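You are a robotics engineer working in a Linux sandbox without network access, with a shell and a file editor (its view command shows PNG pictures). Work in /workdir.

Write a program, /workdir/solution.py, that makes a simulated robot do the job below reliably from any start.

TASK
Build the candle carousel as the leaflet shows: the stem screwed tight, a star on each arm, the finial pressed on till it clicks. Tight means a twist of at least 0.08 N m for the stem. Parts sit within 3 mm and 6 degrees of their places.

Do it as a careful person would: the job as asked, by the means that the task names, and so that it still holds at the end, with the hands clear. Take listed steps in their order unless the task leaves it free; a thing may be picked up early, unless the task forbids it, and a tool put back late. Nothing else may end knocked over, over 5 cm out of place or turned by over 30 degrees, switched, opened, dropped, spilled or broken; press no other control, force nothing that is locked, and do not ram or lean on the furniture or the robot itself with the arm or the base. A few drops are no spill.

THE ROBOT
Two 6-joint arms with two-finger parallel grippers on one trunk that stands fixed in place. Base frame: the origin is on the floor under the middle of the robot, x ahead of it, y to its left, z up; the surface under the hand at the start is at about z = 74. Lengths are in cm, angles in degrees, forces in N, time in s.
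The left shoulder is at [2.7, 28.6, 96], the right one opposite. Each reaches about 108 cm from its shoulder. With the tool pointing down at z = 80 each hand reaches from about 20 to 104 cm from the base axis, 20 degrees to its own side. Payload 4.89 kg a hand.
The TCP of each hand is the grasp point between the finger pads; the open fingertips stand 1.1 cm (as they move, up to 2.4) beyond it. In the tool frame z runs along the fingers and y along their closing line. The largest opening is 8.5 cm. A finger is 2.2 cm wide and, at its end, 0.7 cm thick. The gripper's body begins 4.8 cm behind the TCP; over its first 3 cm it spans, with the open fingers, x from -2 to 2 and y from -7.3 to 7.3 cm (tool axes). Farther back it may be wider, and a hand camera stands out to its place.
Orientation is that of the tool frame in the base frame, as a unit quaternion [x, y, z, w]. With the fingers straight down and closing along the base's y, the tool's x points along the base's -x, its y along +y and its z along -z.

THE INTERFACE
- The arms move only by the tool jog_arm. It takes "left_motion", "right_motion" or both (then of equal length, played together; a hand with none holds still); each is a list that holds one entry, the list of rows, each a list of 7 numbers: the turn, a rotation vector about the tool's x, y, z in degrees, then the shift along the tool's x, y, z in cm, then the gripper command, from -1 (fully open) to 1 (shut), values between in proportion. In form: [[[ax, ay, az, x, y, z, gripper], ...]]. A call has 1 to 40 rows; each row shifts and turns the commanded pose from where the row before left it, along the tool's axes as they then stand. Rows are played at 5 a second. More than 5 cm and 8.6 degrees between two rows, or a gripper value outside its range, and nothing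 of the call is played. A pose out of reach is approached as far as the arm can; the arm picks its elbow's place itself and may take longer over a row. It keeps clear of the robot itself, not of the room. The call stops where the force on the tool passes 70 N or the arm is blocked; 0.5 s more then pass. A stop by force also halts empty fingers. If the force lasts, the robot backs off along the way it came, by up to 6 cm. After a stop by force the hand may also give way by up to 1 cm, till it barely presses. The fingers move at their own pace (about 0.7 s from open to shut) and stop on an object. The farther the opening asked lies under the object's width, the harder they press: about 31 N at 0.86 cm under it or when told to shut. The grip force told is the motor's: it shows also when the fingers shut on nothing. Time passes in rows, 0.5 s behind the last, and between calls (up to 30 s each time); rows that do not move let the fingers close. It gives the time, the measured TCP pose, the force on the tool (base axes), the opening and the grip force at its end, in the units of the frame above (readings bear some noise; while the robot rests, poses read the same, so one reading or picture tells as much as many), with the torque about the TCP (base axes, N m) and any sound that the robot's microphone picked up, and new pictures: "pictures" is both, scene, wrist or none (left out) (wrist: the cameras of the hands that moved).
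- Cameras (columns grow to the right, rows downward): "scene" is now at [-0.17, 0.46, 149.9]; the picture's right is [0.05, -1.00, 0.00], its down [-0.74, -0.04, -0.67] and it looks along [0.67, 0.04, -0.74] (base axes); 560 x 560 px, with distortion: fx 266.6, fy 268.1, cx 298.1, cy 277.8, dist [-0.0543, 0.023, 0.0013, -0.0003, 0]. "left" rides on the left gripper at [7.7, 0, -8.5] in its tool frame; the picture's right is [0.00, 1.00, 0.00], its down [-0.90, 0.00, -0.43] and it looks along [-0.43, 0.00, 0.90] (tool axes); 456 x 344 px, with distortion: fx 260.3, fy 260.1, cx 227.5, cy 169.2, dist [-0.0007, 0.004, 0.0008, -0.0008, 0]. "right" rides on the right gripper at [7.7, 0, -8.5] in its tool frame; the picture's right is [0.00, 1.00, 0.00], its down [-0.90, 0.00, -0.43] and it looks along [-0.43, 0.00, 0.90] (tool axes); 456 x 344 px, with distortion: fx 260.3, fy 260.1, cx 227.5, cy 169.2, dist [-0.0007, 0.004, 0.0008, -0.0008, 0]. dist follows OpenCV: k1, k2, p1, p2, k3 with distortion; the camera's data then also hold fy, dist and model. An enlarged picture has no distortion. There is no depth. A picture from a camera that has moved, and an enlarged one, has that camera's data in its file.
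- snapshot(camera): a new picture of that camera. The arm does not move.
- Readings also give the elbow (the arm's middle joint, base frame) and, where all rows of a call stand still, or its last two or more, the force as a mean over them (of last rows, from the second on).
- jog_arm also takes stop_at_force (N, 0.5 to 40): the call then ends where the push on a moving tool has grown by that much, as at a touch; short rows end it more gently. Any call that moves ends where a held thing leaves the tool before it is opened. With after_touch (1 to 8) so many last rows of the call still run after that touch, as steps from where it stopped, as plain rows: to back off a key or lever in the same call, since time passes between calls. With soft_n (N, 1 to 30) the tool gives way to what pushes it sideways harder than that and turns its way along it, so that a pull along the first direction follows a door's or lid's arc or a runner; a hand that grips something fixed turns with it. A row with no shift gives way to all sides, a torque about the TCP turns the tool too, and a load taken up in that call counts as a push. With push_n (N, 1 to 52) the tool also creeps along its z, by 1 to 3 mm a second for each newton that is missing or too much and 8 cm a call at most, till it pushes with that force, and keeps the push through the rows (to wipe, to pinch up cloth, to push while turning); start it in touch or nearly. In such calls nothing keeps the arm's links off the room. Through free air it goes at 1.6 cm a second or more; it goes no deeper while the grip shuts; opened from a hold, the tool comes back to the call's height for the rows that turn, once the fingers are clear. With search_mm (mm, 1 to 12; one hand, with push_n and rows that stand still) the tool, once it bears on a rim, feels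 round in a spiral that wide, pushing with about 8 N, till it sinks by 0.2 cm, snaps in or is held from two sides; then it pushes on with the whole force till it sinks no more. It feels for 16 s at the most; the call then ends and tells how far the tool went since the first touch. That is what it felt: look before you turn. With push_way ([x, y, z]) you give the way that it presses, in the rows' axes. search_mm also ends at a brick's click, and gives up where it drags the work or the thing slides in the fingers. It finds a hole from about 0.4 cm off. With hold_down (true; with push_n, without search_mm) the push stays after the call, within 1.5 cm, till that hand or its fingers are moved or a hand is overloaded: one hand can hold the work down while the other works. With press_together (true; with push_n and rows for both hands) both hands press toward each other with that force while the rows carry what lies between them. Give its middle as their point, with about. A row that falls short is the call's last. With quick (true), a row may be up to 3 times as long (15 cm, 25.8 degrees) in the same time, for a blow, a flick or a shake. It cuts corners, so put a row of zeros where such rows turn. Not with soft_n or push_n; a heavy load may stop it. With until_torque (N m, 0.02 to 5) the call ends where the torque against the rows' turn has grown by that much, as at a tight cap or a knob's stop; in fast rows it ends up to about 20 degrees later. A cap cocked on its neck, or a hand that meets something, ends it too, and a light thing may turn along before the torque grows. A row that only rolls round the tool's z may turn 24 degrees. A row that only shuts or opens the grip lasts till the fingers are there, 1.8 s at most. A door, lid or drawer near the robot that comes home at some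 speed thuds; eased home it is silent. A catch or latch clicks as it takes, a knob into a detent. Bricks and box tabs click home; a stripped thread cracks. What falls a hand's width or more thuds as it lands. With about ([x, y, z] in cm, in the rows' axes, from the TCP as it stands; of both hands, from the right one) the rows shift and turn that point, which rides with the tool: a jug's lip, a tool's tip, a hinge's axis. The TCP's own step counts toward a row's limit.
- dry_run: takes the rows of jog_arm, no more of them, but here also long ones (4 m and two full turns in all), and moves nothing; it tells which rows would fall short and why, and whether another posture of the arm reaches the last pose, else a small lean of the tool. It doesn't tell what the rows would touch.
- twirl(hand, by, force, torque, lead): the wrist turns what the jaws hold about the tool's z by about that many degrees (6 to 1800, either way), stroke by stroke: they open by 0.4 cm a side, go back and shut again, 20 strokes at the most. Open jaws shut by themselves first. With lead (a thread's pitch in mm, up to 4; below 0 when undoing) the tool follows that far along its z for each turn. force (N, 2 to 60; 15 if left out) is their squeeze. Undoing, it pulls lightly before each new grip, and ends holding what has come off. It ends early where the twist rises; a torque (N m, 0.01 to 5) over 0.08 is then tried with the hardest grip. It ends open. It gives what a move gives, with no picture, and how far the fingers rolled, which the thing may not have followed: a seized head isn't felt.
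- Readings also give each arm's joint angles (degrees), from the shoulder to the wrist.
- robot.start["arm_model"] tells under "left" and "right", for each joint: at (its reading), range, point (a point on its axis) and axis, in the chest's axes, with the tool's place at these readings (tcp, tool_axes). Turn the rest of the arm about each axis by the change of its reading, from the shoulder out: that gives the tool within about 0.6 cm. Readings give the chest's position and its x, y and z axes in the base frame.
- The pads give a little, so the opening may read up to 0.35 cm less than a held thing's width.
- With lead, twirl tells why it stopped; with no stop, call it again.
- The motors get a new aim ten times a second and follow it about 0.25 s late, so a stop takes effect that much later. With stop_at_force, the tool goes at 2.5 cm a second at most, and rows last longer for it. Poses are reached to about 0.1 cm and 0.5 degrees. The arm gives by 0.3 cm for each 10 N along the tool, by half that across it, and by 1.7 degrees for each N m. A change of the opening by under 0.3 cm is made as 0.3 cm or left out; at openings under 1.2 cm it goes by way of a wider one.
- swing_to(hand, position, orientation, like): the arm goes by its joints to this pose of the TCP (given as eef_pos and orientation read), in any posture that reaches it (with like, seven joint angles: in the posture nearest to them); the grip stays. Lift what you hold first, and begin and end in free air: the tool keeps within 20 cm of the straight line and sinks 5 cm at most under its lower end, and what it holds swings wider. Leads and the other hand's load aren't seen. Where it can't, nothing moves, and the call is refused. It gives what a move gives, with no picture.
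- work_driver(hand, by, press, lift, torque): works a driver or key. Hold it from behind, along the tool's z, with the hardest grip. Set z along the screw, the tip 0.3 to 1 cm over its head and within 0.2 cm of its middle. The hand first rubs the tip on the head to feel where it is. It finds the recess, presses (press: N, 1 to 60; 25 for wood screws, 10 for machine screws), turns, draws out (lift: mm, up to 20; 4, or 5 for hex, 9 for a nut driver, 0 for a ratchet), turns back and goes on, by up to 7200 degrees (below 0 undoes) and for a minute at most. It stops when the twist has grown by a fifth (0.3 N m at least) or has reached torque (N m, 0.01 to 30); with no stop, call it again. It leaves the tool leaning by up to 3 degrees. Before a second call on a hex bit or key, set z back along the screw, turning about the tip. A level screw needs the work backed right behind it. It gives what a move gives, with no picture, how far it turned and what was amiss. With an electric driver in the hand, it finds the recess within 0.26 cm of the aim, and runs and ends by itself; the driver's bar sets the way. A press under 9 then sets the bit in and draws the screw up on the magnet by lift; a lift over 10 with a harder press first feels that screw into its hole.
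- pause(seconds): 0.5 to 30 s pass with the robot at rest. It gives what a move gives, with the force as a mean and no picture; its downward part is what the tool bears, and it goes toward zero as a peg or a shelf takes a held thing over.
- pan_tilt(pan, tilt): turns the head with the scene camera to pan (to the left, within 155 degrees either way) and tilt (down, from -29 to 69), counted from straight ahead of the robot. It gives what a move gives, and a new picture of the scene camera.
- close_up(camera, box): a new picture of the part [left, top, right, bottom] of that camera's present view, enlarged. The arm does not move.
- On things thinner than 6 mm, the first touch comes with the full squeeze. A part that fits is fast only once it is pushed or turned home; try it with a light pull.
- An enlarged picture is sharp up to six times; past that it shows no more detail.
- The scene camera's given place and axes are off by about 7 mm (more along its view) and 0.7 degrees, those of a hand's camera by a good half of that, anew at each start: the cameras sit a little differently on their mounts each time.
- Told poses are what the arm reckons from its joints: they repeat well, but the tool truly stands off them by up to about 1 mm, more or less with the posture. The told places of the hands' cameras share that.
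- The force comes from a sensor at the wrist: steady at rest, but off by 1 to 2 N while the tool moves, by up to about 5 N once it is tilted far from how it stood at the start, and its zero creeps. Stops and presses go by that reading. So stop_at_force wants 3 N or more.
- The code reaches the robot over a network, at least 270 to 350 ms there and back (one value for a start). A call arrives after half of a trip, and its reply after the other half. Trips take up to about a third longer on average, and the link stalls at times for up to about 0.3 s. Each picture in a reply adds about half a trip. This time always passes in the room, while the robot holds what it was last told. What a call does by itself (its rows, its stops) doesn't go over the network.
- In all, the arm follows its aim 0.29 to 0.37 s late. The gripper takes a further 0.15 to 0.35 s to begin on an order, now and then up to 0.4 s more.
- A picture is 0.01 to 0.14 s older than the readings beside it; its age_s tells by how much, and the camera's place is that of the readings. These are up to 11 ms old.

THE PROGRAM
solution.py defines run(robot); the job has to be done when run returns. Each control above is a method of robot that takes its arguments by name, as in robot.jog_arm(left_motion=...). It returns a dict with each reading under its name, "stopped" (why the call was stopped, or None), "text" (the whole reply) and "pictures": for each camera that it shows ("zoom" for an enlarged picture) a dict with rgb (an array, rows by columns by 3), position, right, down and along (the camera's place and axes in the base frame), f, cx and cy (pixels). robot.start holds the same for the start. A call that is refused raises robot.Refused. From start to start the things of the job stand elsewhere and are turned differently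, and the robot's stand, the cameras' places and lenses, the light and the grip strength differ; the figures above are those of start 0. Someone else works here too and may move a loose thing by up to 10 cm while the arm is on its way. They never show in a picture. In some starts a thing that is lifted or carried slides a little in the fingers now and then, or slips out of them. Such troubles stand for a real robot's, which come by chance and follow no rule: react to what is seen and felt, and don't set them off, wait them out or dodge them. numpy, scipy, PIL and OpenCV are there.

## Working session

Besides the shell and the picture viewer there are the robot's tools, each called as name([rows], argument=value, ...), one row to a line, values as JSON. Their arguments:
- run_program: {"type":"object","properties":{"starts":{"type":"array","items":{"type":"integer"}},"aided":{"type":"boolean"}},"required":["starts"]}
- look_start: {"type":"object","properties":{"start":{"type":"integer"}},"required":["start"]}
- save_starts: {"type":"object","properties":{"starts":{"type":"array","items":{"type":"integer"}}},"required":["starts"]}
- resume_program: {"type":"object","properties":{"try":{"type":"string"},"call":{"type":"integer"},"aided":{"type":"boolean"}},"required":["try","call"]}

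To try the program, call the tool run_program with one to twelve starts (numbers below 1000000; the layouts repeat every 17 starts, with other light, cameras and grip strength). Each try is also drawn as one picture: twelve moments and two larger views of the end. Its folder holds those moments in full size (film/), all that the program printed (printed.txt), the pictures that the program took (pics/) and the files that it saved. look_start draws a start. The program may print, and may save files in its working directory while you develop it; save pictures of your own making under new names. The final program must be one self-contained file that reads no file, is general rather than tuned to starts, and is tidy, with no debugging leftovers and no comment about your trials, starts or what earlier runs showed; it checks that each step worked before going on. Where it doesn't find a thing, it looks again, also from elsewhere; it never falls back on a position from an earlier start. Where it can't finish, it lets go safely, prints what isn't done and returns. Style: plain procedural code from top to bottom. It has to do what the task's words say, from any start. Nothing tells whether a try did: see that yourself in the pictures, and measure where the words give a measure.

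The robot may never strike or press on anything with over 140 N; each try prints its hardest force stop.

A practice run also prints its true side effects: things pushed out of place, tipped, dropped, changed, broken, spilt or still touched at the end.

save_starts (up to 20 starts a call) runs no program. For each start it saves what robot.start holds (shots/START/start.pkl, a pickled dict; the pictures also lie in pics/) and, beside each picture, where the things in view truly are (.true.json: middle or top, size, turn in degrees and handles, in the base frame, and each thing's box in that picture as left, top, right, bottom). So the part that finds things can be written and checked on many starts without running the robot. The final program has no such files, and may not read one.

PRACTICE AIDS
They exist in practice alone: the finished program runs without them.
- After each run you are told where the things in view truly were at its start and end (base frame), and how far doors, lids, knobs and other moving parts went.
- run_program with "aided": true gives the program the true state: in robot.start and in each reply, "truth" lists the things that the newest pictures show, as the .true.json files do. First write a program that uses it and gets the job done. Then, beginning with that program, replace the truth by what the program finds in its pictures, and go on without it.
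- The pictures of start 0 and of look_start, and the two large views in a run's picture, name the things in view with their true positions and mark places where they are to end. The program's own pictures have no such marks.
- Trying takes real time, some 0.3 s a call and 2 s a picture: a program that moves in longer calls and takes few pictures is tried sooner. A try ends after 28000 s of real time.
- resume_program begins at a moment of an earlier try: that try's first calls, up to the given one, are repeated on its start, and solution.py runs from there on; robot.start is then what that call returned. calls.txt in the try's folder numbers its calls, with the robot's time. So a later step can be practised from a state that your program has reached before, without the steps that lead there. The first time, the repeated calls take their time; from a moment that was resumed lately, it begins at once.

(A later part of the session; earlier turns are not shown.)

```bash
cd /workdir; cat src/80_job.py
```

```text
# ---------------------------------------------------------------- the steps of the leaflet

WORK_SPOT = np.array([71.0, -2.0])


def with_retries(step, *arguments):
    """Do a step; after a setback do it again."""
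    for attempt in range(6):
        try:
            return step(*arguments)
        except Setback as trouble:
            print(f"Setback: {trouble}.")
            STATE["mishaps"] += [tool(hand)[:3, 3] for hand in HANDS]
            if attempt == 5:
                raise


def free_spot():
    """The place nearest to the work spot to which the base can be slid in a straight line."""
    start = STATE["base"][:2, 3]
    room = table_room(also_free=norm(CHART - start, axis=2) < 9.0)
    places = CHART[room > 8.3]
    for place in places[np.argsort(norm(places - WORK_SPOT, axis=1))]:
        cells = np.round((np.linspace(start, place, 30) - CHART[0, 0]) / CELL).astype(int)
        if room[cells[:, 0], cells[:, 1]].min() > 8.0:
            return place
    return start


def bring_base():
    """Slide the base, by its stud, to where both hands can work on it from above."""
    hand = "right"
    begin_step()
    find_base(hand)
    start = STATE["base"]
    goal = upright([*free_spot(), start[2, 3]], yaw_of(start))
    if flat_distance(start[:3, 3], goal[:3, 3]) < 3:
        return
    take_hold(hand, "base", start, choose_grasp(hand, "base", start, [goal], leans=(20, 15, 25, 30, 35)))
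    raised = shifted(tool(hand), 0.55 * UP)
    over = shifted(raised, goal[:3, 3] - start[:3, 3])
    follow(hand, way(hand, tool(hand), raised, 0.2) + way(hand, raised, over, 1.2)
           + way(hand, over, shifted(over, -0.55 * UP), 0.2))
    let_go(hand)
    STATE["base"] = upright([*STATE["left at"][:2, 3], start[2, 3]], yaw_of(start))
    pose = sight(hand, "base", STATE["base"], 1.0, spin=60, tilt=0.1)
    if pose is None or flat_distance(pose[:3, 3], goal[:3, 3]) > 3:
        raise Setback("the base did not come along")
    STATE["base"] = pose


def install(kind, seat):
    """Fetch a part, put it on and see that it sits; seat() tells where that is by the latest measure."""
    if not any(STATE["held"].values()):
        STATE["left at"] = pose = locate(kind, seat())
        if not is_seated(kind, pose, seat()):
            pick_up(kind, pose, seat())
    hand = STATE["at work"]
    if STATE["held"][hand]:
        put_on(hand, seat)
    pose = true_up(hand, kind, seat)
    STATE["built"].append((kind, inv(STATE["base"]) @ (pose if PARTS[kind]["period"] else seat())))
    STATE["left at"] = None


def pin_seat(number):
    """The seat of a star, under the tip of a pin of the crown as that stands now."""
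    pin = seat_of("crown") @ PINS[number]
    return STATE["base"] @ upright([*carry(pin, 1.2 * UP)[:2], 11.92], yaw_of(pin))


def crown_seat():
    return STATE["base"] @ upright(11.6 * UP, 60)


def fan_seat():
    return STATE["base"] @ upright(13.4 * UP, yaw_of(seat_of("crown")))


def screw_stem():
    hand = "left"
    face(hand, carry(STATE["base"], 6 * UP), 22)
    if not measure_base(hand):
        find_base(hand)
    stem = STATE["base"] @ seat_of("stem")
    take_hold(hand, "stem", stem, choose_grasp(hand, "stem", stem, leans=[0]))
    # The pads of a weak grip slip short of the higher twist.
    for torque in (0.15, 0.15, 0.12, 0.12):
        reason = call("twirl", hand=hand, by=1440, force=15, torque=torque, lead=1.0)["stopped"]
        if reason:
            break
    let_go(hand)
    if not reason or "torque asked for" not in reason:
        raise Setback("the stem did not tighten")
    note_seat("stem", frame(1.6 * UP))
    measure_base(hand)
    true_up(hand, "stem", lambda: STATE["base"] @ seat_of("stem"))
    STATE["tight"] = True


def crown_turn(hand):
    """Look at the crown; returns by how much it has spun from its place."""
    travel(hand, viewpoint(hand, crown_seat()[:3, 3], 17))
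    if not measure_base(hand):
        find_base(hand)
    if not measure_crown(hand):
        raise Setback("the crown is not on the stem")
    return turn_off("crown", STATE["base"] @ seat_of("crown"), crown_seat())


def true_crown():
    """If the crown has spun, turn it back by the nearest star."""
    hand = "right"
    for _ in range(4):
        off = crown_turn(hand)
        if abs(off) < 3:
            return
        star = min((pose for kind, pose in carousel() if kind == "star"), key=lambda pose: pose[0, 3])
        take_hold(hand, "star", star, choose_grasp(hand, "star", star))
        turn_back(hand, STATE["base"][:3, 3], off)
    raise Setback("the crown would not stay turned as it should")


def refit(kind, seat):
    """See to the oldest part of a kind on the carousel anew, wherever it may be now."""
    del STATE["built"][[name for name, _ in STATE["built"]].index(kind)]
    STATE["left at"] = seat()
    with_retries(install, kind, seat)


def go_over():
    """If something went wrong near the carousel during this step, put right what may have been knocked."""
    nearest = min((flat_distance(place, STATE["base"][:3, 3]) for place in STATE["mishaps"]), default=np.inf)
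    if seat_of("crown") is None and nearest < 23:
        for cup in CUPS:
            refit("tea light", lambda: STATE["base"] @ cup)
    elif nearest < 12:
        with_retries(crown_turn, "right")
        for number in range(3):
            refit("star", lambda: pin_seat(number))
        with_retries(true_crown)
        if seat_of("fan") is not None:
            refit("fan", fan_seat)


def press_finial():
    """Press the finial home with the shut fingertips."""
    hand = "right"
    for force in (22, 28, 34):
        face(hand, carry(STATE["base"], 12 * UP), 20)
        if not measure_base(hand):
            find_base(hand)
        tip = carry(STATE["base"] @ seat_of("finial"), 2.6 * UP)
        axes = tool_axes(bearing_to(hand, tip), 0)
        over = frame(tip + axes @ (0, 0.35, -fingertip(0) - 0.6), axes)
        travel(hand, shifted(over, 2 * UP), 0)
        home_in(hand, over, (0, 0, fingertip(0)), 0.08)
        lower(hand, [(0.5, 0.15), (0.5 + 0.04 * force, 0.08)], force)
        clicked = "snap" in STATE["reading"]["text"]
        lift(hand, 4)
        if clicked:
            return
    raise Setback("the finial did not click")


def ready_camera(hand):
    for lookout in lookouts(hand):
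        travel(hand, lookout, OPEN)
        if calibrate(hand):
            return
    raise Setback(f"the {hand} camera can't make out its own fingers")


def get_ready():
    for hand in HANDS:
        with_retries(ready_camera, hand)
        park(hand)


def place_base():
    with_retries(bring_base)


def place_tea_lights():
    begin_step()
    for cup in CUPS:
        with_retries(install, "tea light", lambda: STATE["base"] @ cup)
    go_over()
    if flat_distance(STATE["base"][:3, 3], WORK_SPOT) > 4:
        place_base()


def place_stem():
    begin_step()
    with_retries(install, "stem", lambda: STATE["base"] @ frame(1.9 * UP))
    with_retries(screw_stem)
    go_over()


def place_crown():
    begin_step()
    with_retries(install, "crown", crown_seat)


def hang_stars():
    begin_step()
    for number in range(3):
        with_retries(install, "star", lambda: pin_seat(number))
    go_over()
    with_retries(true_crown)


def place_fan():
    begin_step()
    with_retries(install, "fan", fan_seat)
    go_over()


def place_finial():
    begin_step()
    with_retries(install, "finial", lambda: STATE["base"] @ frame(16.0 * UP))
    with_retries(press_finial)
    go_over()


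def clear_hands():
    """Put back what the hands hold and take them out of the way."""
    for hand in HANDS:
        try:
            if STATE["held"][hand] and STATE["taken"]:
                put_back(hand)
            if STATE["held"][hand]:
                let_go(hand, set_down=True)
            park(hand)
        except Setback as trouble:
            print(f"The {hand} hand stays where it is: {trouble}.")


def run(robot):
    STATE.clear()
    STATE.update({
        "robot": robot,
        "reading": robot.start,                 # the latest readings
        "mount": {},                            # each camera's pose in its tool frame
        "asked": dict.fromkeys(HANDS, OPEN),    # the opening that each hand was told
        "held": dict.fromkeys(HANDS),           # each hand's load: its kind and its pose in the tool frame
        "gripped": {},                          # each hand's opening when it took that load
        "at work": None,                        # the hand that is not parked
        "loose": [],                            # kinds and poses of the things that wait on the table
        "peg board": [],                        # the board on which stem, crown and fan wait
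        "base": None,                           # the pose of the base
        "built": [],                            # kinds and poses of the parts on the base, in its frame
        "tight": False,                         # whether the stem has been screwed tight
        "missed grips": [],                     # tool poses at which a grip did not work out
        "views before": [],                     # the views of the table at the start of this step
        "taken": [],                            # kinds and poses of the parts reached for in this step
        "mishaps": [],                          # where the hands were at the setbacks of this step
        "left at": None,                        # where the part in work was last known to be
    })
    steps = [("getting ready", get_ready), ("the base", place_base), ("the tea lights", place_tea_lights),
             ("the stem", place_stem), ("the crown", place_crown), ("the stars", hang_stars),
             ("the fan", place_fan), ("the finial", place_finial)]
    try:
        while steps:
            steps[0][1]()
            steps.pop(0)
        print("The carousel is built.")
    except Setback:
        print("Not done:", ", ".join(name for name, _ in steps))
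    clear_hands()
```

```bash
cd /workdir; grep -n "FORCED\|PRINT" runs/037_start73/log.txt | cut -c1-160; sed -n '/FORCED/,$p' runs/037_start73/log.txt | grep -v "set_fingers\|choose_hand\|home_in" | cut -c1-175 | tail -130
```

```text
54:[72|139.1] PRINT Setback: the tea light was not where the fingers came down.
162:[201|485.1] FORCED DROP star travel 2 (87.92 -35.26 85.63) yaw -163.4 tilt 166.4
164:[203|488.8] PRINT Setback: the star slipped out of the fingers.
242:[307|868.8] PRINT Setback: the star does not sit in its place.
274:[337|1015.3] PRINT Setback: the star can't be made out in the fingers.
278:[340|1022.2] PRINT Setback: the star can't be made out in the fingers.
282:[343|1027.6] PRINT Setback: the star can't be made out in the fingers.
286:[346|1033.3] PRINT Setback: the star can't be made out in the fingers.
287:[346|1033.3] PRINT Not done: the stars, the fan, the finial
[201|485.1] FORCED DROP star travel 2 (87.92 -35.26 85.63) yaw -163.4 tilt 166.4
[203|488.8] PRINT Setback: the star slipped out of the fingers.
[208|494.4] changed_places (90.0 -44.0) (102.4 2.8)
[208|494.4] survey sta(91.8 -37.4) sta(91.6 -30.4) sta(91.4 -23.4) bas(71.2 -0.4) fan(78.4 32.4) fin(78.8 -44.0)
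[210|499.1]    sight star 0.05 (91.97 -37.13 80.29) yaw -178.2 tilt 0.6 d (-0.04 -0.01 -0.02) (0.6 -0.3 -0.1) 6.2s
[212|506.8]    recognise star 0.55 (90.29 -43.84 74.49) yaw 140.7 tilt 88.7 d (0.15 -0.12 -0.27) (-0.8 3.3 1.7) 0.9s
[212|506.8]    recognise star 0.50 (90.19 -43.86 74.65) yaw 123.0 tilt 87.9 d (0.05 -0.14 -0.11) (-1.0 4.1 1.4) 0.4s
[214|521.8]    recognise star 0.55 (90.21 -43.86 74.55) yaw 87.9 tilt 88.0 d (-0.09 -0.02 -0.01) (0.1 -0.1 -1.4) 0.7s
[214|521.8]    recognise star 0.51 (90.20 -43.86 74.56) yaw 84.3 tilt 87.9 d (-0.09 -0.02 -0.00) (0.1 0.0 -1.6) 0.5s
[216|529.0]    recognise star 0.58 (90.24 -43.86 74.53) yaw 94.3 tilt 87.6 d (0.03 -0.05 -0.05) (-0.1 0.4 0.3) 1.1s
[216|529.0]    recognise star 0.56 (90.24 -43.86 74.54) yaw 96.6 tilt 87.6 d (0.02 -0.05 -0.05) (-0.2 0.4 0.3) 0.5s
[216|529.0]    search_place star 0.55 (90.21 -43.86 74.55) yaw 87.3 tilt 88.0 d (-0.03 -0.00 0.02) (0.1 -0.3 -0.3) 0.2s
[216|529.0]    search_place star 0.58 (90.24 -43.86 74.53) yaw 94.3 tilt 87.6 d (0.03 0.01 -0.02) (-0.1 0.3 0.3) 0.2s
[216|529.0] search_place (90.22 -43.87 74.55) yaw 89.4 tilt 87.8 right
[216|529.0] is_seated star False d (16.33 -49.35 -11.34) tilt 87.8 dyaw 23.2
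[216|529.0] choose_grasp star none
[216|529.0] any_grip star att (-11 0 0 -80) w 1.2 at (2.03 -0.00 0.78)
[216|529.0] choose_grasp star att (-8 5 32 -81) lean 55
[219|540.6]    sight star 0.62 (90.16 -43.87 74.59) yaw 90.1 tilt 87.8 d (-0.06 -0.00 0.03) (-0.3 -0.0 0.0) 0.4s
[226|560.7]    recognise star 0.58 (69.74 -22.11 74.60) yaw 90.1 tilt 71.3 d (-0.13 -0.10 -0.08) (-1.4 0.8 -4.7) 1.1s
[226|560.7]    recognise star 0.52 (69.79 -22.09 74.52) yaw 91.3 tilt 71.5 d (-0.09 -0.08 -0.16) (-1.4 0.6 -4.3) 0.9s
[228|575.8]    recognise star 0.61 (69.76 -22.12 74.56) yaw 88.7 tilt 71.6 d (-0.10 -0.01 0.02) (0.2 -0.1 -0.8) 1.2s
[228|575.8]    recognise star 0.60 (69.76 -22.12 74.57) yaw 88.6 tilt 71.7 d (-0.10 -0.01 0.02) (0.1 -0.1 -0.9) 1.0s
[230|585.3]    recognise star 0.63 (69.75 -22.07 74.58) yaw 87.8 tilt 71.1 d (-0.06 -0.14 0.10) (-0.3 0.5 -0.3) 1.7s
[230|585.3]    recognise star 0.58 (69.75 -22.06 74.57) yaw 88.0 tilt 71.1 d (-0.06 -0.14 0.10) (-0.3 0.5 -0.2) 1.5s
[230|585.3]    search_place star 0.61 (69.76 -22.12 74.57) yaw 88.7 tilt 71.6 d (0.02 -0.06 -0.01) (0.3 -0.5 0.3) 0.5s
[230|585.3]    search_place star 0.63 (69.75 -22.07 74.58) yaw 87.8 tilt 71.1 d (-0.02 0.06 0.01) (-0.3 0.5 -0.3) 0.3s
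[230|585.3] search_place (69.70 -22.11 74.67) yaw 87.6 tilt 70.7 right
[230|585.3] lay_out (69.70 -22.11 74.67) yaw 87.6 tilt 70.7
[230|585.3] choose_grasp star att (-2 -1 16 88) lean -55
[233|601.3]    sight star 0.59 (69.73 -22.13 74.66) yaw 87.7 tilt 70.9 d (0.03 -0.01 -0.00) (0.2 -0.1 0.0) 1.3s
[238|625.9]    sight crown 0.55 (71.26 -0.35 85.58) yaw 66.2 tilt 0.1 d (-0.04 0.02 -0.01) (-0.1 0.2 0.0) 1.4s
[238|625.9] MAKE WAY left
[242|646.6]    measure_load star 0.53 (74.00 5.23 92.09) yaw 138.2 tilt 15.0 d (0.23 -0.34 -0.38) (0.7 14.9 11.8) 1.4s
[242|646.6]    measure_load star 0.48 (73.93 5.31 92.49) yaw 137.6 tilt 15.1 d (0.16 -0.25 0.02) (0.8 15.1 11.1) 1.0s
[249|664.7]     jog_arm r (73.38 6.68 89.65) F (-1.3 -1.5 -1.1) gap 1.17 stopped in row 11 (right hand): the force on the tool changed by as much as was asked; the 
[250|664.7]    measure_load star 0.47 (73.88 5.54 86.42) yaw 127.6 tilt 0.2 d (-0.00 -0.00 -0.42) (-0.3 -0.1 1.3) 3.1s
[250|664.7]    measure_load star 0.47 (73.88 5.54 86.43) yaw 127.5 tilt 0.1 d (-0.00 -0.00 -0.40) (-0.2 -0.1 1.2) 3.2s
[250|664.7] is_seated star False d (0.02 0.03 0.54) tilt 0.1 dyaw 1.4
[255|692.7]    sight crown 0.62 (71.25 -0.39 85.59) yaw 66.5 tilt 0.1 d (-0.01 -0.04 0.01) (-0.1 0.0 0.3) 1.0s
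[259|715.9]    measure_load star 0.48 (73.81 5.42 92.42) yaw 126.5 tilt 0.1 d (-0.00 -0.00 -0.03) (-0.1 0.0 0.6) 1.4s
[259|715.9]    measure_load star 0.48 (73.81 5.42 92.45) yaw 126.4 tilt 0.1 d (0.00 -0.00 -0.00) (-0.0 0.1 0.5) 1.2s
[266|732.5]     jog_arm r (73.31 6.67 89.66) F (-1.4 -1.8 -0.7) gap 1.17 stopped in row 12 (right hand): the force on the tool changed by as much as was asked; the 
[267|734.1]     jog_arm r (73.32 6.67 89.65) F (-1.5 -1.6 -0.7) gap 1.17 stopped in row 4 (right hand): the force on the tool changed by as much as was asked; the  
[268|736.2]     jog_arm r (73.26 6.69 89.63) F (-1.1 -1.9 -0.5) gap 1.17 stopped in row 6 (right hand): the force on the tool changed by as much as was asked; the  
[269|736.2]    measure_load star 0.48 (73.73 5.52 86.39) yaw 123.6 tilt 0.3 d (-0.00 -0.00 -0.03) (0.1 -0.1 -2.8) 1.5s
[269|736.2]    measure_load star 0.48 (73.74 5.52 86.42) yaw 124.2 tilt 0.3 d (-0.00 0.00 -0.00) (0.0 -0.0 -2.2) 1.3s
[269|736.2] is_seated star False d (-0.07 0.04 0.52) tilt 0.3 dyaw -2.2
[273|757.2]    sight crown 0.59 (71.26 -0.39 85.60) yaw 67.8 tilt 0.1 d (0.00 0.00 0.01) (0.1 -0.1 1.3) 1.0s
[276|773.6]    measure_load star 0.47 (73.65 5.51 92.43) yaw 130.5 tilt 0.0 d (-0.00 -0.00 -0.03) (-0.0 0.0 3.0) 1.5s
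[276|773.6]    measure_load star 0.48 (73.64 5.51 92.46) yaw 128.3 tilt 0.2 d (-0.00 -0.00 -0.00) (0.1 0.0 0.8) 1.3s
[283|790.4]     jog_arm r (73.16 6.53 89.64) F (-1.6 -1.9 -0.9) gap 1.17 stopped in row 12 (right hand): the force on the tool changed by as much as was asked; the 
[284|792.2]     jog_arm r (73.16 6.54 89.63) F (-1.5 -1.5 -1.0) gap 1.17 stopped in row 5 (right hand): the force on the tool changed by as much as was asked; the  
[285|794.4]     jog_arm r (73.17 6.54 89.62) F (-0.8 -1.8 -0.5) gap 1.17 stopped in row 7 (right hand): the force on the tool changed by as much as was asked; the  
[286|794.4]    measure_load star 0.48 (73.68 5.42 86.35) yaw 128.7 tilt 0.5 d (-0.00 -0.00 -0.04) (-0.2 -0.0 0.9) 1.8s
[286|794.4]    measure_load star 0.48 (73.68 5.42 86.40) yaw 128.6 tilt 0.4 d (-0.00 -0.00 -0.00) (-0.1 -0.0 0.8) 1.7s
[286|794.4] is_seated star False d (0.00 -0.12 0.50) tilt 0.4 dyaw 0.8
[291|820.0]    sight crown 0.62 (71.27 -0.42 85.62) yaw 68.5 tilt 0.1 d (0.01 -0.03 0.02) (-0.1 0.2 0.7) 0.7s
[294|839.6]    measure_load star 0.43 (73.65 5.53 91.82) yaw 135.8 tilt 1.1 d (0.02 -0.04 -0.66) (-0.9 -0.5 7.1) 1.4s
[294|839.6]    measure_load star 0.40 (73.65 5.54 92.08) yaw 127.1 tilt 0.5 d (0.02 -0.03 -0.40) (-0.3 0.2 -1.5) 1.2s
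[301|857.1]     jog_arm r (73.13 6.69 89.64) F (-1.4 -1.1 -1.2) gap 1.17 stopped in row 16 (right hand): the force on the tool changed by as much as was asked; the 
[302|857.1]    measure_load star 0.44 (73.67 5.52 85.75) yaw 135.3 tilt 1.0 d (0.01 -0.01 -0.27) (-0.7 -0.7 6.8) 1.8s
[302|857.1]    measure_load star 0.39 (73.66 5.53 86.02) yaw 128.8 tilt 0.2 d (-0.00 0.00 -0.00) (-0.2 -0.0 0.4) 1.3s
[302|857.1] is_seated star True d (0.05 -0.01 0.13) tilt 0.2 dyaw 0.3
[303|861.8]     jog_arm r (73.14 6.69 89.64) F (-1.2 -0.9 -2.4) gap 2.22  ['heard: thud']
[306|868.8]    sight crown 0.60 (71.21 -0.37 85.58) yaw 68.8 tilt 0.1 d (-0.05 0.05 -0.04) (0.1 -0.2 0.3) 1.3s
[307|868.8]    sight star 0.16 (72.60 5.20 85.89) yaw 116.5 tilt 3.1 d (-0.92 -0.40 -0.01) (-0.4 -3.0 -12.3) 2.1s
[307|868.8] PRINT Setback: the star does not sit in its place.
[312|880.2] changed_places (74.0 4.4) (73.6 9.2)
[312|880.2] survey sta(91.8 -37.4) sta(91.6 -30.4) sta(91.4 -23.4) bas(71.2 0.0) fan(78.4 32.4) fin(78.4 -44.0)
[314|890.2]    sight star 0.18 (72.64 5.41 85.90) yaw -179.6 tilt 4.6 d (-0.88 -0.19 0.00) (5.3 -1.1 111.5) 7.7s
[316|903.0]    recognise star 0.50 (73.41 7.46 75.85) yaw -173.0 tilt 93.4 d (0.26 0.22 -0.20) (4.9 -0.6 3.6) 1.8s
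[316|903.0]    recognise star 0.38 (71.98 6.42 76.54) yaw -163.0 tilt 90.7 d (-1.17 -0.82 0.50) (-9.8 7.3 40.9) 1.8s
[318|921.2]    recognise star 0.42 (72.95 7.39 75.98) yaw -167.3 tilt 91.6 d (-0.19 -0.05 0.08) (4.0 -3.4 -3.3) 1.0s
[318|921.2]    recognise star 0.37 (73.28 7.39 75.83) yaw -167.3 tilt 91.3 d (0.14 -0.05 -0.06) (3.7 -3.3 -4.9) 0.5s
[320|931.1]    recognise star 0.33 (73.15 6.97 76.44) yaw -169.2 tilt 91.1 d (0.20 0.24 -0.44) (0.2 -1.6 2.2) 1.2s
[320|931.1]    recognise star 0.30 (73.15 6.97 76.44) yaw -169.3 tilt 91.0 d (0.20 0.24 -0.44) (0.1 -1.7 2.4) 0.9s
[320|931.1]    search_place star 0.42 (72.92 7.38 75.99) yaw -167.5 tilt 91.7 d (-0.23 0.42 -0.45) (0.1 1.5 -2.1) 0.3s
[320|931.1]    search_place star 0.33 (73.17 7.00 76.40) yaw -169.1 tilt 91.1 d (0.24 -0.39 0.41) (0.1 -1.4 1.9) 0.3s
[320|931.1] search_place None right
[323|943.6]    recognise star 0.66 (73.41 7.40 75.85) yaw -70.9 tilt 91.9 d (0.23 -0.18 -0.27) (-0.6 -0.1 -0.2) 0.6s
[323|943.6]    recognise star 0.55 (73.41 7.40 75.85) yaw -69.3 tilt 91.9 d (0.23 -0.17 -0.27) (-0.5 -0.1 -0.3) 0.5s
[325|961.3]    recognise star 0.69 (73.34 7.46 75.91) yaw -79.8 tilt 91.7 d (-0.07 0.02 -0.01) (0.1 -0.2 0.3) 1.7s
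[325|961.3]    recognise star 0.66 (73.34 7.45 75.90) yaw -79.8 tilt 91.7 d (-0.07 0.01 -0.02) (0.1 -0.2 0.3) 1.1s
[327|970.1]    recognise star 0.61 (73.46 7.42 75.83) yaw -66.9 tilt 91.8 d (-0.03 -0.02 -0.06) (-0.1 0.1 -0.4) 1.3s
[327|970.1]    recognise star 0.57 (73.45 7.42 75.84) yaw -66.6 tilt 91.8 d (-0.04 -0.01 -0.05) (-0.1 0.1 -0.4) 1.1s
[327|970.1]    search_place star 0.69 (73.34 7.46 75.91) yaw -79.6 tilt 91.7 d (-0.11 0.04 0.07) (0.1 -0.1 0.4) 0.5s
[327|970.1]    search_place star 0.61 (73.46 7.42 75.83) yaw -66.9 tilt 91.8 d (0.12 -0.04 -0.07) (-0.1 0.1 -0.4) 0.5s
[327|970.1] search_place (73.35 7.46 75.91) yaw -82.3 tilt 91.8 left
[327|970.1] is_seated star False d (-0.18 1.86 -9.99) tilt 91.8 dyaw -151.1
[327|970.1] choose_grasp star none
[327|970.1] choose_grasp star att (2 -19 -60 111) lean 30
[330|988.2]    sight star 0.72 (73.39 7.43 75.92) yaw -86.3 tilt 91.8 d (0.04 -0.03 0.02) (0.4 0.0 0.1) 0.3s
[336|1015.3]    sight crown 0.57 (71.45 -0.29 85.52) yaw 58.9 tilt 0.3 d (0.24 0.07 -0.06) (-0.0 -0.3 -10.0) 0.8s
[337|1015.3]    measure_load star 0.25 (69.42 7.51 92.42) yaw 72.3 tilt 12.5 d (0.02 0.21 -0.14) (0.3 -12.6 3.2) 1.0s
[337|1015.3]    measure_load star 0.25 (69.44 7.59 92.37) yaw 73.4 tilt 12.2 d (0.04 0.29 -0.19) (0.7 -12.3 4.3) 0.7s
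[337|1015.3] PRINT Setback: the star can't be made out in the fingers.
[339|1022.2]    sight crown 0.56 (71.42 -0.30 85.55) yaw 58.9 tilt 0.3 d (-0.03 -0.01 0.03) (0.1 0.1 0.0) 0.8s
[340|1022.2]    measure_load star 0.21 (71.47 8.46 92.03) yaw 53.5 tilt 16.8 d (0.53 0.91 -0.43) (0.7 -16.6 -4.9) 0.9s
[340|1022.2]    measure_load star 0.18 (71.11 7.91 92.33) yaw 53.6 tilt 17.2 d (0.17 0.36 -0.13) (0.3 -17.0 -4.9) 0.8s
[340|1022.2] PRINT Setback: the star can't be made out in the fingers.
[342|1027.6]    sight crown 0.56 (71.45 -0.30 85.56) yaw 58.9 tilt 0.2 d (0.04 0.00 0.01) (-0.1 -0.0 0.0) 0.9s
[343|1027.6]    measure_load star 0.20 (71.48 8.61 91.94) yaw 56.5 tilt 18.6 d (0.60 1.08 -0.53) (-0.4 -18.7 -2.3) 1.0s
[343|1027.6]    measure_load star 0.20 (71.16 8.13 92.21) yaw 54.2 tilt 19.4 d (0.28 0.59 -0.27) (-0.2 -19.6 -4.4) 0.8s
[343|1027.6] PRINT Setback: the star can't be made out in the fingers.
[345|1033.3]    sight crown 0.54 (71.42 -0.30 85.57) yaw 58.9 tilt 0.3 d (-0.03 -0.00 0.01) (0.1 0.0 -0.0) 0.8s
[346|1033.3]    measure_load star 0.24 (71.57 8.70 92.23) yaw 56.1 tilt 19.1 d (0.67 1.16 -0.23) (0.9 -19.0 -2.5) 1.1s
[346|1033.3]    measure_load star 0.22 (71.12 8.07 92.53) yaw 54.0 tilt 21.2 d (0.23 0.53 0.08) (0.5 -21.1 -4.5) 0.8s
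[346|1033.3] PRINT Setback: the star can't be made out in the fingers.
[346|1033.3] PRINT Not done: the stars, the fan, the finial
[349|1057.6]     jog_arm l (72.71 10.17 80.26) F (-0.1 -1.2 -1.2) gap 1.17 stopped in row 3 (left hand): the force on the tool changed by as much as was asked; the c 
```

```bash
cd /workdir; sed -n '520,545p;668,700p;775,800p' runs/037_start72/log.txt | cut -c1-190
```

```text
[541|1536.7] choose_hand None
[541|1536.7] any_grip none
[541|1536.7] lay_out (94.37 -34.68 75.76) yaw 175.8 tilt 65.0
[541|1536.7] choose_grasp star none
[541|1536.7] choose_hand None
[541|1536.7] best_stroke (90.15 -32.18 77.43) yaw 180.0 tilt 150.0 -> (90.15 -39.18 77.43)
[544|1557.9]     jog_arm r (90.12 -34.15 77.45) F (-0.4 -0.4 3.5) gap 0.0 stopped in row 9 (right hand): the force on the tool changed by as much as was asked; the  
[547|1561.5]    recognise star 0.56 (94.21 -34.80 75.79) yaw 149.6 tilt 72.4 d (-0.22 0.01 -0.06) (0.9 -4.4 10.2) 0.9s
[547|1561.5]    recognise star 0.49 (94.21 -34.80 75.78) yaw 149.3 tilt 72.5 d (-0.22 0.01 -0.06) (1.0 -4.5 10.2) 0.7s
[549|1576.0]    recognise star 0.63 (94.33 -34.79 75.75) yaw 152.7 tilt 71.2 d (0.01 -0.09 -0.13) (1.2 0.1 -3.6) 1.2s
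[549|1576.0]    recognise star 0.64 (94.28 -34.70 75.94) yaw 155.9 tilt 69.6 d (-0.05 0.00 0.07) (1.5 1.8 -3.1) 0.9s
[551|1587.5]    recognise star 0.50 (94.38 -34.79 75.75) yaw 156.0 tilt 69.3 d (-0.03 -0.04 0.07) (0.2 2.0 0.2) 0.9s
[551|1587.5]    recognise star 0.46 (94.38 -34.79 75.76) yaw 156.2 tilt 69.1 d (-0.03 -0.04 0.07) (0.2 2.2 0.2) 0.8s
[551|1587.5]    search_place star 0.63 (94.33 -34.79 75.75) yaw 152.8 tilt 71.0 d (-0.04 -0.00 -0.00) (-0.1 -1.9 -0.2) 0.3s
[551|1587.5]    search_place star 0.50 (94.37 -34.80 75.75) yaw 155.9 tilt 69.3 d (0.04 -0.00 0.01) (0.2 1.9 0.2) 0.3s
[551|1587.5] search_place (94.36 -34.79 75.76) yaw 155.9 tilt 69.4 right
[551|1587.5] push_free (94.36 -34.79 75.76) yaw 155.9 tilt 69.4
[551|1587.5] choose_grasp star none
[551|1587.5] choose_hand None
[551|1587.5] any_grip none
[551|1587.5] lay_out (94.36 -34.79 75.76) yaw 155.9 tilt 69.4
[551|1587.5] choose_grasp star none
[551|1587.5] choose_hand None
[551|1587.5] PRINT Setback: no grip on the star is in reach.
[551|1587.5] choose_grasp star att (-5 -15 1 3) lean 15
[553|1596.0]    sight star 0.18 (92.61 -34.69 80.28) yaw -165.4 tilt 0.0 d (-2.34 1.51 -0.02) (0.0 0.0 16.6) 0.4s
[691|1942.8] is_seated star False d (18.46 -28.29 -10.11) tilt 69.9 dyaw -159.9
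[691|1942.8] choose_grasp star none
[691|1942.8] choose_hand None
[691|1942.8] any_grip none
[691|1942.8] lay_out (94.38 -34.79 75.71) yaw 154.9 tilt 69.9
[691|1942.8] choose_grasp star none
[691|1942.8] choose_hand None
[691|1942.8] best_stroke (91.59 -33.27 77.80) yaw 180.0 tilt 180.0 -> (91.59 -40.27 77.80)
[693|1961.8]     jog_arm r (91.65 -33.23 80.34) F (-0.2 0.3 -0.3) gap 1.21 stopped in row 5 (right hand): the force on the tool changed by as much as was asked; the  
[696|1966.3]    recognise star 0.25 (92.46 -37.37 73.86) yaw -110.4 tilt 58.0 d (1.16 -0.47 -1.34) (2.5 -1.2 -3.1) 0.8s
[696|1966.3]    recognise star 0.17 (91.82 -34.34 78.98) yaw 159.4 tilt 90.3 d (0.51 2.55 3.78) (-119.3 -11.6 117.4) 0.6s
[696|1966.3] search_place None right
[696|1966.3] push_free None
[696|1966.3] PRINT Setback: the star did not stay where it was put.
[701|1985.2] changed_places (88.4 -34.4) (95.6 -16.8) (89.6 -30.0) (96.8 -33.2) (93.6 -39.2)
[701|1985.2] survey sta(91.0 -33.9) sta(93.2 -27.2) sta(95.4 -20.5) bas(71.2 -2.0) fan(85.6 32.4) fin(87.2 -46.0)
[703|1990.6]    recognise star 0.39 (88.59 -33.28 77.28) yaw -16.0 tilt 65.0 d (-0.10 -0.11 -0.17) (0.6 0.1 5.9) 0.5s
[703|1990.6]    recognise star 0.38 (85.99 -33.52 75.42) yaw -13.6 tilt 100.7 d (-2.70 -0.34 -2.02) (72.1 4.7 6.9) 0.4s
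[705|2002.7]    recognise star 0.39 (88.37 -33.12 77.53) yaw -19.0 tilt 59.6 d (0.08 -0.03 -0.27) (-0.7 -1.6 -3.1) 1.0s
[705|2002.7]    recognise star 0.42 (88.37 -33.11 77.54) yaw -19.2 tilt 59.4 d (0.07 -0.02 -0.26) (-0.8 -1.8 -3.1) 0.7s
[707|2012.4]    recognise star 0.32 (88.39 -33.25 77.40) yaw -20.5 tilt 59.3 d (-0.18 -0.16 0.10) (-0.1 -0.2 -1.0) 1.0s
[707|2012.4]    recognise star 0.32 (88.28 -33.40 77.50) yaw -20.1 tilt 60.0 d (-0.29 -0.30 0.20) (-0.3 0.6 -1.2) 0.8s
[707|2012.4]    search_place star 0.39 (88.42 -33.12 77.48) yaw -20.3 tilt 59.8 d (0.14 0.28 -0.02) (0.2 -0.3 0.1) 0.3s
[707|2012.4]    search_place star 0.32 (88.39 -33.25 77.40) yaw -20.5 tilt 59.4 d (-0.03 -0.13 -0.09) (-0.0 -0.5 0.1) 0.3s
[707|2012.4] search_place None right
[709|2022.7]    recognise star 0.46 (92.80 -17.41 77.27) yaw 159.6 tilt 73.8 d (1.01 0.08 -1.94) (2.0 -1.9 3.4) 0.5s
[709|2022.7]    recognise star 0.24 (92.88 -17.33 77.16) yaw 159.6 tilt 73.2 d (1.09 0.15 -2.05) (1.3 -1.9 3.4) 0.3s
[711|2032.3]    recognise star 0.25 (92.15 -16.24 78.56) yaw 159.6 tilt 70.4 d (0.08 0.04 -0.22) (-3.9 1.2 -1.8) 0.7s
[711|2032.3]    recognise star 0.25 (92.36 -16.31 78.19) yaw 159.6 tilt 75.0 d (0.29 -0.03 -0.59) (1.6 1.1 -1.8) 0.3s
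[713|2039.1]    recognise star 0.20 (94.13 -17.24 74.93) yaw 159.7 tilt 77.7 d (1.20 0.87 -2.35) (9.3 0.5 2.4) 0.6s
[713|2039.1]    recognise star 0.20 (93.77 -17.50 75.56) yaw 160.2 tilt 78.8 d (0.84 0.61 -1.71) (9.5 3.5 -5.6) 0.4s
[713|2039.1]    search_place star 0.40 (93.39 -16.79 76.29) yaw 158.1 tilt 85.6 d (-0.38 0.71 0.73) (8.5 -1.8 -0.5) 0.2s
[713|2039.1]    search_place star 0.16 (93.59 -17.69 75.95) yaw 159.7 tilt 85.6 d (0.20 -0.90 -0.34) (-0.3 0.7 8.8) 0.0s
[774|2180.9] choose_grasp star none
[774|2180.9] choose_hand None
[774|2180.9] any_grip none
[774|2180.9] lay_out (85.84 -33.41 75.46) yaw -18.9 tilt 99.9
[774|2180.9] choose_grasp star none
[774|2180.9] choose_hand None
[774|2180.9] best_stroke (85.50 -36.78 76.64) yaw 180.0 tilt 180.0 -> (83.69 -30.02 76.64)
[780|2202.8]    recognise star 0.38 (87.11 -27.63 76.07) yaw -6.8 tilt 94.0 d (1.04 -0.32 -1.50) (-0.1 2.3 -6.0) 0.9s
[780|2202.8]    recognise star 0.39 (87.08 -27.60 76.22) yaw -8.1 tilt 94.1 d (1.00 -0.29 -1.35) (0.1 2.4 -1.4) 0.7s
[782|2215.6]    recognise star 0.37 (87.55 -27.57 75.55) yaw -18.8 tilt 99.3 d (0.25 -0.02 -0.42) (0.2 6.6 0.8) 1.6s
[782|2215.6]    recognise star 0.40 (87.56 -27.57 75.55) yaw -19.0 tilt 99.4 d (0.25 -0.02 -0.42) (0.2 6.7 0.8) 1.0s
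[784|2226.4]    recognise star 0.35 (87.45 -27.67 75.61) yaw -16.6 tilt 98.4 d (0.12 0.00 -0.29) (-0.0 -1.3 -1.3) 1.4s
[784|2226.4]    recognise star 0.37 (87.45 -27.67 75.62) yaw -16.5 tilt 98.3 d (0.11 0.00 -0.28) (0.0 -1.3 -1.5) 1.0s
[784|2226.4]    search_place star 0.37 (87.57 -27.57 75.53) yaw -19.4 tilt 99.6 d (0.12 0.10 -0.09) (0.1 1.6 0.6) 0.3s
[784|2226.4]    search_place star 0.35 (87.45 -27.67 75.61) yaw -16.7 tilt 98.5 d (-0.11 -0.10 0.08) (-0.2 -1.4 -0.6) 0.3s
[784|2226.4] search_place None right
[784|2226.4] push_free None
[784|2226.4] PRINT Setback: the star did not stay where it was put.
[789|2238.4] changed_places (88.8 -33.2) (95.6 -16.4) (100.0 -18.0) (90.0 -28.8) (93.2 -38.8)
[789|2238.4] survey sta(91.0 -32.9) sta(93.6 -26.4) sta(96.2 -19.9) bas(71.2 -2.0) fan(85.6 32.4) fin(87.2 -46.0)
[791|2242.9]    recognise star 0.51 (89.39 -35.12 77.98) yaw -22.1 tilt 91.4 d (0.82 -2.52 0.95) (31.8 -51.6 85.2) 1.3s
[791|2242.9]    recognise star 0.37 (88.40 -32.53 77.18) yaw -13.4 tilt 64.1 d (-0.18 0.07 0.15) (-0.5 -3.6 -5.3) 1.0s
[791|2242.9] search_place None right
[793|2258.3]    recognise star 0.27 (90.08 -17.52 80.14) yaw 157.9 tilt 69.3 d (-5.91 -1.63 5.63) (97.5 16.2 134.3) 2.0s
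[793|2258.3]    recognise star 0.23 (90.04 -17.57 80.16) yaw 157.9 tilt 69.4 d (-5.95 -1.68 5.65) (97.6 16.4 134.3) 0.7s
[793|2258.3] search_place None right
```

```bash
cd /workdir; cat src/50_arms.py
```

```text
# ---------------------------------------------------------------- moving the arms

DOWN = np.diag([-1.0, 1.0, -1.0])
OPEN = 8.5
UPPER_ARM, FOREARM, TOOL_LENGTH = 42.5, 39.2, 24.2
SIDE = {"left": 1, "right": -1}
OTHER = {"left": "right", "right": "left"}


def call(control, **arguments):
    try:
        reply = getattr(STATE["robot"], control)(**arguments)
    except STATE["robot"].Refused as refusal:
        raise Setback(f"{control} was refused: {refusal}") from refusal
    if "left_eef_pos" in reply:
        STATE["reading"] = reply
    return reply


def tool(hand):
    reading = STATE["reading"]
    return frame(reading[hand + "_eef_pos"], Rotation.from_quat(reading[hand + "_orientation"]).as_matrix())


def opening(hand):
    return STATE["reading"][hand + "_finger_gap"]


def tool_axes(yaw, lean):
    """Fingers down, leaning forward by lean, with the camera behind them; yaw tells where forward is."""
    return turn([0, 0, yaw]) @ turn([0, -lean, 0]) @ DOWN


def shoulder(hand):
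    return np.array([6.0, 42.0 * SIDE[hand], 96.0])


def attitude(hand, pose):
    """The bearing of the arm at a tool pose, and the pitch, side swing and roll of its wrist."""
    wrist = pose[:3, 3] - TOOL_LENGTH * pose[:3, 2] - shoulder(hand)
    bearing = azimuth(wrist) + SIDE[hand] * np.degrees(np.arcsin(13.3 / max(norm(wrist[:2]), 14.0)))
    wrist_turn = Rotation.from_matrix(turn([0, 0, -bearing]) @ pose[:3, :3] @ DOWN)
    return np.array([bearing, *wrist_turn.as_euler("YXZ", degrees=True)])


def bearing_to(hand, place):
    return attitude(hand, frame(place, DOWN))[0]


def wrist_joint(hand, pose):
    """Where the first two axes of the wrist meet at a tool pose."""
    bearing, pitch, _, _ = attitude(hand, pose)
    return pose[:3, 3] - TOOL_LENGTH * pose[:3, 2] - turn([0, 0, bearing]) @ turn([0, pitch, 0]) @ [10, 0, 0]


def in_reach(hand, pose):
    bearing, _, swing, roll = attitude(hand, pose)
    joint = wrist_joint(hand, pose)
    stretch = np.hypot((joint - shoulder(hand)) @ heading(bearing), joint[2] - shoulder(hand)[2])
    return stretch < 80.3 and joint[2] > TABLE + 10 and abs(swing) < 62 and abs(roll) < 166


def is_steep(pose):
    """Whether a tool pose leans too far for its camera to look down on the work."""
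    return pose[2, 2] > -0.8


def way(hand, start, goal, step=4.5):
    """Poses on the straight way to a goal, along which the wrist never rolls through its stop."""
    angles, shift = attitude(hand, start), goal[:3, 3] - start[:3, 3]
    change = attitude(hand, goal) - angles
    count = int(max(1, np.ceil(norm(shift) / step), np.ceil(np.abs(change).sum() / max(2.7, 1.8 * step))))
    poses = []
    for share in np.arange(1, count + 1) / count:
        bearing, *wrist = angles + share * change
        axes = turn([0, 0, bearing]) @ Rotation.from_euler("YXZ", wrist, degrees=True).as_matrix() @ DOWN
        poses.append(frame(start[:3, 3] + share * shift, axes))
    return poses


def play(hand, poses, **options):
    """Take the tool through these poses; tells whether it got through without being stopped."""
    steps = [inv(before) @ after for before, after in zip([tool(hand)] + poses, poses + poses[-1:])]
    grip = 1 - 2 * STATE["asked"][hand] / OPEN
    rows = [[*map(float, turn_vector(step[:3, :3])), *map(float, step[:3, 3]), grip] for step in steps]
    for row in range(0, len(rows), 40):
        stopped = call("jog_arm", **{hand + "_motion": [rows[row:row + 40]]}, **options)["stopped"]
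        check_grip(hand)
        if stopped:
            return False
    return True


def follow(hand, poses, **options):
    make_way(hand, poses[::-2])
    return play(hand, poses, **options)


def move(hand, goal, step=4.5, **options):
    return follow(hand, way(hand, tool(hand), goal, step), **options)


def lift(hand, height, step=2.0):
    return move(hand, shifted(tool(hand), height * UP), step)


def lower(hand, stages, force=4):
    """Go straight down in stages of (depth, step); tells whether the way ended at a touch."""
    poses = [tool(hand)]
    for depth, step in stages:
        poses += way(hand, poses[-1], shifted(poses[-1], -depth * UP), step) if depth > 0 else []
    return len(poses) > 1 and not follow(hand, poses[1:], stop_at_force=force)


def set_fingers(hand, gap):
    STATE["asked"][hand] = min(gap, OPEN)
    call("jog_arm", **{hand + "_motion": [[[0.0] * 6 + [1 - 2 * STATE["asked"][hand] / OPEN]]]})


def headroom(kind):
    """How far the hand rises from a grip till its fingertips are clear of the part."""
    return PARTS[kind]["shape"]["points"][:, 2].max() - PARTS[kind]["low"] + 1.0


def let_go(hand, set_down=False):
    kind, held = STATE["held"][hand]
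    STATE["held"][hand] = None
    if set_down:
        lower(hand, [(tool(hand)[2, 3] - TABLE - 2.7, 0.3)])
    STATE["left at"] = tool(hand) @ held
    set_fingers(hand, STATE["gripped"][hand] + 1.0)
    lift(hand, headroom(kind) + 3.0)


def check_grip(hand):
    """If the load has slipped, set down what the fingers still have of it, and let go."""
    load = STATE["held"][hand]
    if load and opening(hand) < max(STATE["gripped"][hand] - 0.3, 0.1):
        let_go(hand, set_down=opening(hand) > 0.15)
        raise Setback(f"the {load[0]} slipped out of the fingers")


def home_in(hand, goal, point, within):
    """Bring a point of the tool exactly over its place at the goal.

    The big joints move in steps of a millimetre, so the last bit is made up by the wrist."""
    for _ in range(4):
        now = tool(hand)
        miss = carry(goal, point) - carry(now, point)
        if norm(miss) > 0.16 or norm(turn_vector(now[:3, :3].T @ goal[:3, :3])) > 0.8:
            move(hand, goal, 1.0)
        elif norm(miss[:2]) > within:
            joint, (bearing, pitch, _, _) = wrist_joint(hand, now), attitude(hand, now)
            axes = turn([0, 0, bearing]) @ turn([0, pitch, 0])[:, :2]
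            levers = np.radians(np.cross(axes.T, carry(now, point) - joint))[:, :2]
            swing = np.clip(np.linalg.lstsq(levers.T, miss[:2], rcond=0.3)[0], -0.6, 0.6)
            follow(hand, [moved(now, frame(joint), [0, 0, 0, *axes @ swing])])
        else:
            return


def hand_body(gap):
    """Balls (x, y, z, radius) in the tool frame that enclose the hand at an opening."""
    tip, half = fingertip(gap), gap / 2
    finger = [(-0.6, half + 0.35, tip - 0.5, 0.55), (0.6, half + 0.35, tip - 0.5, 0.55),
              (0, half + 0.7, tip - 2.2, 1.2), (0, half + 1.2, tip - 4.6, 1.9), (0, half / 2 + 3.4, -6.5, 2.1)]
    palm = [(0, 0, -10, 4.0), (0, 0, -15, 4.5), (0, 0, -24, 6.5), (4.5, 0, -10.5, 2.5), (8.2, 0, -9.8, 2.8)]
    return np.array(palm + [(x, side * y, z, radius) for x, y, z, radius in finger for side in (-1, 1)])


def arm_body(hand, pose):
    """Balls in the tool frame that enclose the forearm and the wrist at a tool pose."""
    joint, leftward = wrist_joint(hand, pose), heading(attitude(hand, pose)[0] + 90)
    end = joint + 13.3 * SIDE[hand] * leftward
    span = end - shoulder(hand)
    share = 0.5 + (UPPER_ARM ** 2 - FOREARM ** 2) / (2 * span @ span)
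    bend = np.sqrt(max(UPPER_ARM ** 2 / (span @ span) - share ** 2, 0))
    elbow = shoulder(hand) + share * span + bend * np.cross(span, leftward)
    centres = np.vstack([np.linspace(elbow, end, 9), np.linspace(end, joint, 4)[1:]])
    return np.pad(carry(inv(pose), centres), ((0, 0), (0, 1)), constant_values=5.5)


def body(hand, pose):
    """Balls in the tool frame that enclose the arm at a tool pose, the hand as it is, and its load."""
    balls = np.vstack([arm_body(hand, pose), hand_body(max(opening(hand), STATE["asked"][hand]))])
    if STATE["held"][hand] is None:
        return balls
    kind, held = STATE["held"][hand]
    points = extent(kind, held)
    if kind == "stem":
        # Held aslant, its heavy foot sags between the pads.
        levers = norm(carry(pose, points)[:, :2] - carry(pose, 1.8 * UP)[:2], axis=1)
        points = np.vstack([points, points - 0.5 * np.outer(np.maximum(levers - 1.5, 0), pose[2, :3])])
    return np.vstack([balls, np.pad(points, ((0, 0), (0, 1)))])


def carousel():
    """The kinds and poses of the base and of the parts that are on it."""
    if STATE["base"] is None:
        return []
    return [("base", STATE["base"])] + [(kind, STATE["base"] @ seat) for kind, seat in STATE["built"]]


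def is_gone(kind, pose):
    """Whether a thing that was spotted on the table is known to have been taken from there."""
    if kind == "base":
        return STATE["base"] is not None and flat_distance(pose[:3, 3], STATE["base"][:3, 3]) < 2
    return kind == "star" and any(norm((pose - taken)[:3, 3]) < 2 for _, taken in STATE["taken"])


def obstacles(clear_of=None, also=()):
    """The things on the table as drums (x, y, radius, top), save those that enclose clear_of; last the table."""
    drums, loose = [], [thing for thing in STATE["loose"] if not is_gone(*thing)]
    for kind, pose in [*loose, *STATE["peg board"], *carousel(), *also]:
        points, middle = extent(kind, pose), middle_of(kind, pose)
        own = [(*middle[:2], norm(points[:, :2] - middle[:2], axis=1).max(), points[:, 2].max())]
        if kind in ("base", "board"):
            own = [(*carry(pose, (x, y, 0))[:2], radius, pose[2, 3] + top)
                   for x, y, _, radius, _, top in PARTS[kind]["shape"]["solids"]]
        # A post or a hanging star stays in the way of what lies at its foot.
        foot = TABLE + 4 if kind in ("post", "star") and not is_lying(pose) else points[:, 2].min() - 3
        if clear_of is not None and clear_of[2] > foot:
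            margin = 1.8 if kind == "post" else 0
            own = [drum for drum in own if flat_distance(drum, clear_of) > drum[2] + margin or drum[3] < clear_of[2]]
        drums += own
    return np.array(drums + [(0, 0, 1000, TABLE)])


def clearance(pose, balls, drums):
    """The least gap between balls that ride with the tool and the drums."""
    centres, radii = carry(pose, balls[:, :3])[:, None], balls[:, 3:]
    beside = norm(centres[..., :2] - drums[:, :2], axis=2) - drums[:, 2]
    above = centres[..., 2] - drums[:, 3]
    outside = np.hypot(np.maximum(beside, 0), np.maximum(above, 0))
    return float(np.min(outside - radii, initial=np.inf))


def make_way(hand, poses):
    """Send the other hand aside if this arm would come near it at these tool poses."""
    other = OTHER[hand]
    aside, theirs = frame((56, 52 * SIDE[other], 108), DOWN), body(other, tool(other))
    for pose in poses if flat_distance(tool(other)[:3, 3], aside[:3, 3]) > 2 else ():
        mine = body(hand, pose)
        apart = norm(carry(pose, mine[:, :3])[:, None] - carry(tool(other), theirs[:, :3]), axis=2)
        if np.min(apart - mine[:, 3:] - theirs[:, 3]) < 3:
            STATE["asked"][other] = OPEN
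            play(other, route(other, aside)[::-3][::-1])
            return


def route(hand, goal, also=()):
    """Poses on a way to a goal that rises over what is in the way. A load stays low for as long as it can."""
    start, drums, loaded = tool(hand), obstacles(also=also), STATE["held"][hand] is not None
    line, levels = [start] + way(hand, start, goal, 1.5), []
    for pose in line:
        raised = shifted(pose, min(start[2, 3] - pose[2, 3], 0) * UP) if loaded else pose
        while raised[2, 3] < 116 and clearance(raised, body(hand, raised), drums) < 1.5:
            raised = shifted(raised, 0.5 * UP)
        levels.append(raised[2, 3])
    levels = [max(levels[max(k - 1, 0):k + 2]) for k in range(len(line))]
    levels = np.minimum(np.maximum.accumulate(levels), np.maximum.accumulate(levels[::-1])[::-1])
    corners = [start] + [shifted(pose, (level - pose[2, 3]) * UP) for pose, level in zip(line, levels)] + [goal]
    return [pose for before, after in zip(corners, corners[1:]) for pose in way(hand, before, after, 1.5)]


def travel(hand, goal, gap=None, also=()):
    """Go to a goal in free air: slowly with a load, else with the fingers going to a gap on the way."""
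    if STATE["at work"] == OTHER[hand]:
        park(OTHER[hand])
    STATE["at work"], loaded = hand, STATE["held"][hand] is not None
    if gap is not None and not loaded:
        STATE["asked"][hand] = min(gap, OPEN)
    poses = route(hand, goal, also)
    if not follow(hand, poses if loaded else poses[::-3][::-1]) or norm(tool(hand)[:3, 3] - goal[:3, 3]) > 1.0:
        raise Setback(f"the {hand} hand did not get where it was sent")


def lookouts(hand):
    """Poses from which a hand overlooks the table; it waits at the first."""
    places = [(70, 29, 109, -4, 9), (74, 12, 106, 0, 5), (62, 36, 104, -10, 15), (84, 26, 101, 0, 10)]
    return [frame((x, SIDE[hand] * y, z), tool_axes(SIDE[hand] * yaw, lean)) for x, y, z, yaw, lean in places]


def park(hand):
    travel(hand, lookouts(hand)[0], OPEN)
    STATE["at work"] = None
```

```bash
cd /workdir; sed -n '1,400p' runs/037_start72/calls.txt | head -3; sed -n '690,700p' runs/037_start72/calls.txt | cut -c1-300; ls -la runs/037_start72/; sed -n '545,668p' runs/037_start72/log.txt | grep -n "survey\|PRINT\|stopped" | cut -c1-200
```

```text
1 1.9 s jog_arm
2 2.2 s snapshot
3 3.0 s close_up
690 1942.8 s jog_arm
691 1943.2 s close_up
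692 1959.9 s jog_arm
693 1961.8 s jog_arm
694 1963.4 s jog_arm
695 1966.3 s jog_arm
696 1966.7 s close_up
697 1982.4 s jog_arm
698 1983.8 s jog_arm
699 1985.2 s jog_arm
700 1985.6 s snapshot
total 278244
drwxr-xr-x   4 agent agent      4096 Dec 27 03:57 .
drwxr-xr-x 190 agent agent      4096 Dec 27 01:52 ..
-rw-r--r--   1 agent agent     27519 Jan  1  1970 calls.txt
drwxr-xr-x   2 agent agent      4096 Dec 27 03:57 film
-rw-r--r--   1 agent agent    989521 Jan  1  1970 film.png
-rw-r--r--   1 agent agent    124395 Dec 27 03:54 log.txt
drwxr-xr-x   2 agent agent     36864 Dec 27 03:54 pics
-rw-r--r--   1 agent agent      1458 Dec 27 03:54 printed.txt
-rw-r--r--   1 agent agent 283622119 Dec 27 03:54 rec.pkl
-rw-r--r--   1 agent agent     92505 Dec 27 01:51 solution.py
7:[560|1605.4] survey sta(95.0 -35.8) sta(95.2 -28.8) sta(95.4 -21.8) bas(71.6 -2.0) fan(85.6 32.4) fin(87.2 -46.0)
14:[569|1620.6] survey sta(95.0 -35.8) sta(95.2 -28.8) sta(95.4 -21.8) bas(71.6 -1.6) fan(85.6 32.4) fin(87.2 -46.0)
21:[578|1636.8] survey sta(94.6 -35.8) sta(94.8 -28.8) sta(95.0 -21.8) bas(71.2 -2.4) fan(85.6 32.4) fin(87.2 -46.0)
28:[587|1651.8] survey sta(95.0 -35.8) sta(95.2 -28.8) sta(95.4 -21.8) bas(71.2 -2.4) fan(85.6 32.4) fin(87.2 -46.0)
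36:[598|1668.2] survey sta(94.6 -35.8) sta(94.8 -28.8) sta(95.0 -21.8) bas(71.2 -2.0) fan(85.6 32.4) fin(87.2 -46.0)
67:[628|1799.8]     jog_arm r (63.35 -3.36 87.79) F (1.6 -0.9 6.6) gap 1.17 stopped in row 19 (right hand): the force on the tool changed by as much as was asked; the 
81:[643|1826.7] survey sta(95.0 -35.8) sta(95.2 -28.8) sta(95.4 -21.8) bas(71.2 -2.0) fin(87.2 -46.0)
88:[652|1840.8] survey sta(95.0 -35.8) sta(95.2 -28.8) sta(95.4 -21.8) bas(71.6 -2.0) fin(87.2 -46.0)
95:[661|1855.4] survey sta(95.0 -35.8) sta(95.2 -28.8) sta(95.4 -21.8) bas(72.0 -2.0) fin(87.2 -46.0)
102:[670|1870.8] survey sta(95.0 -35.8) sta(95.2 -28.8) sta(95.4 -21.8) fin(87.2 -46.0)
110:[681|1890.2] survey sta(94.6 -35.8) sta(94.8 -28.8) sta(95.0 -21.8) bas(71.2 -2.0) fan(85.6 32.4) fin(87.2 -46.0)
```

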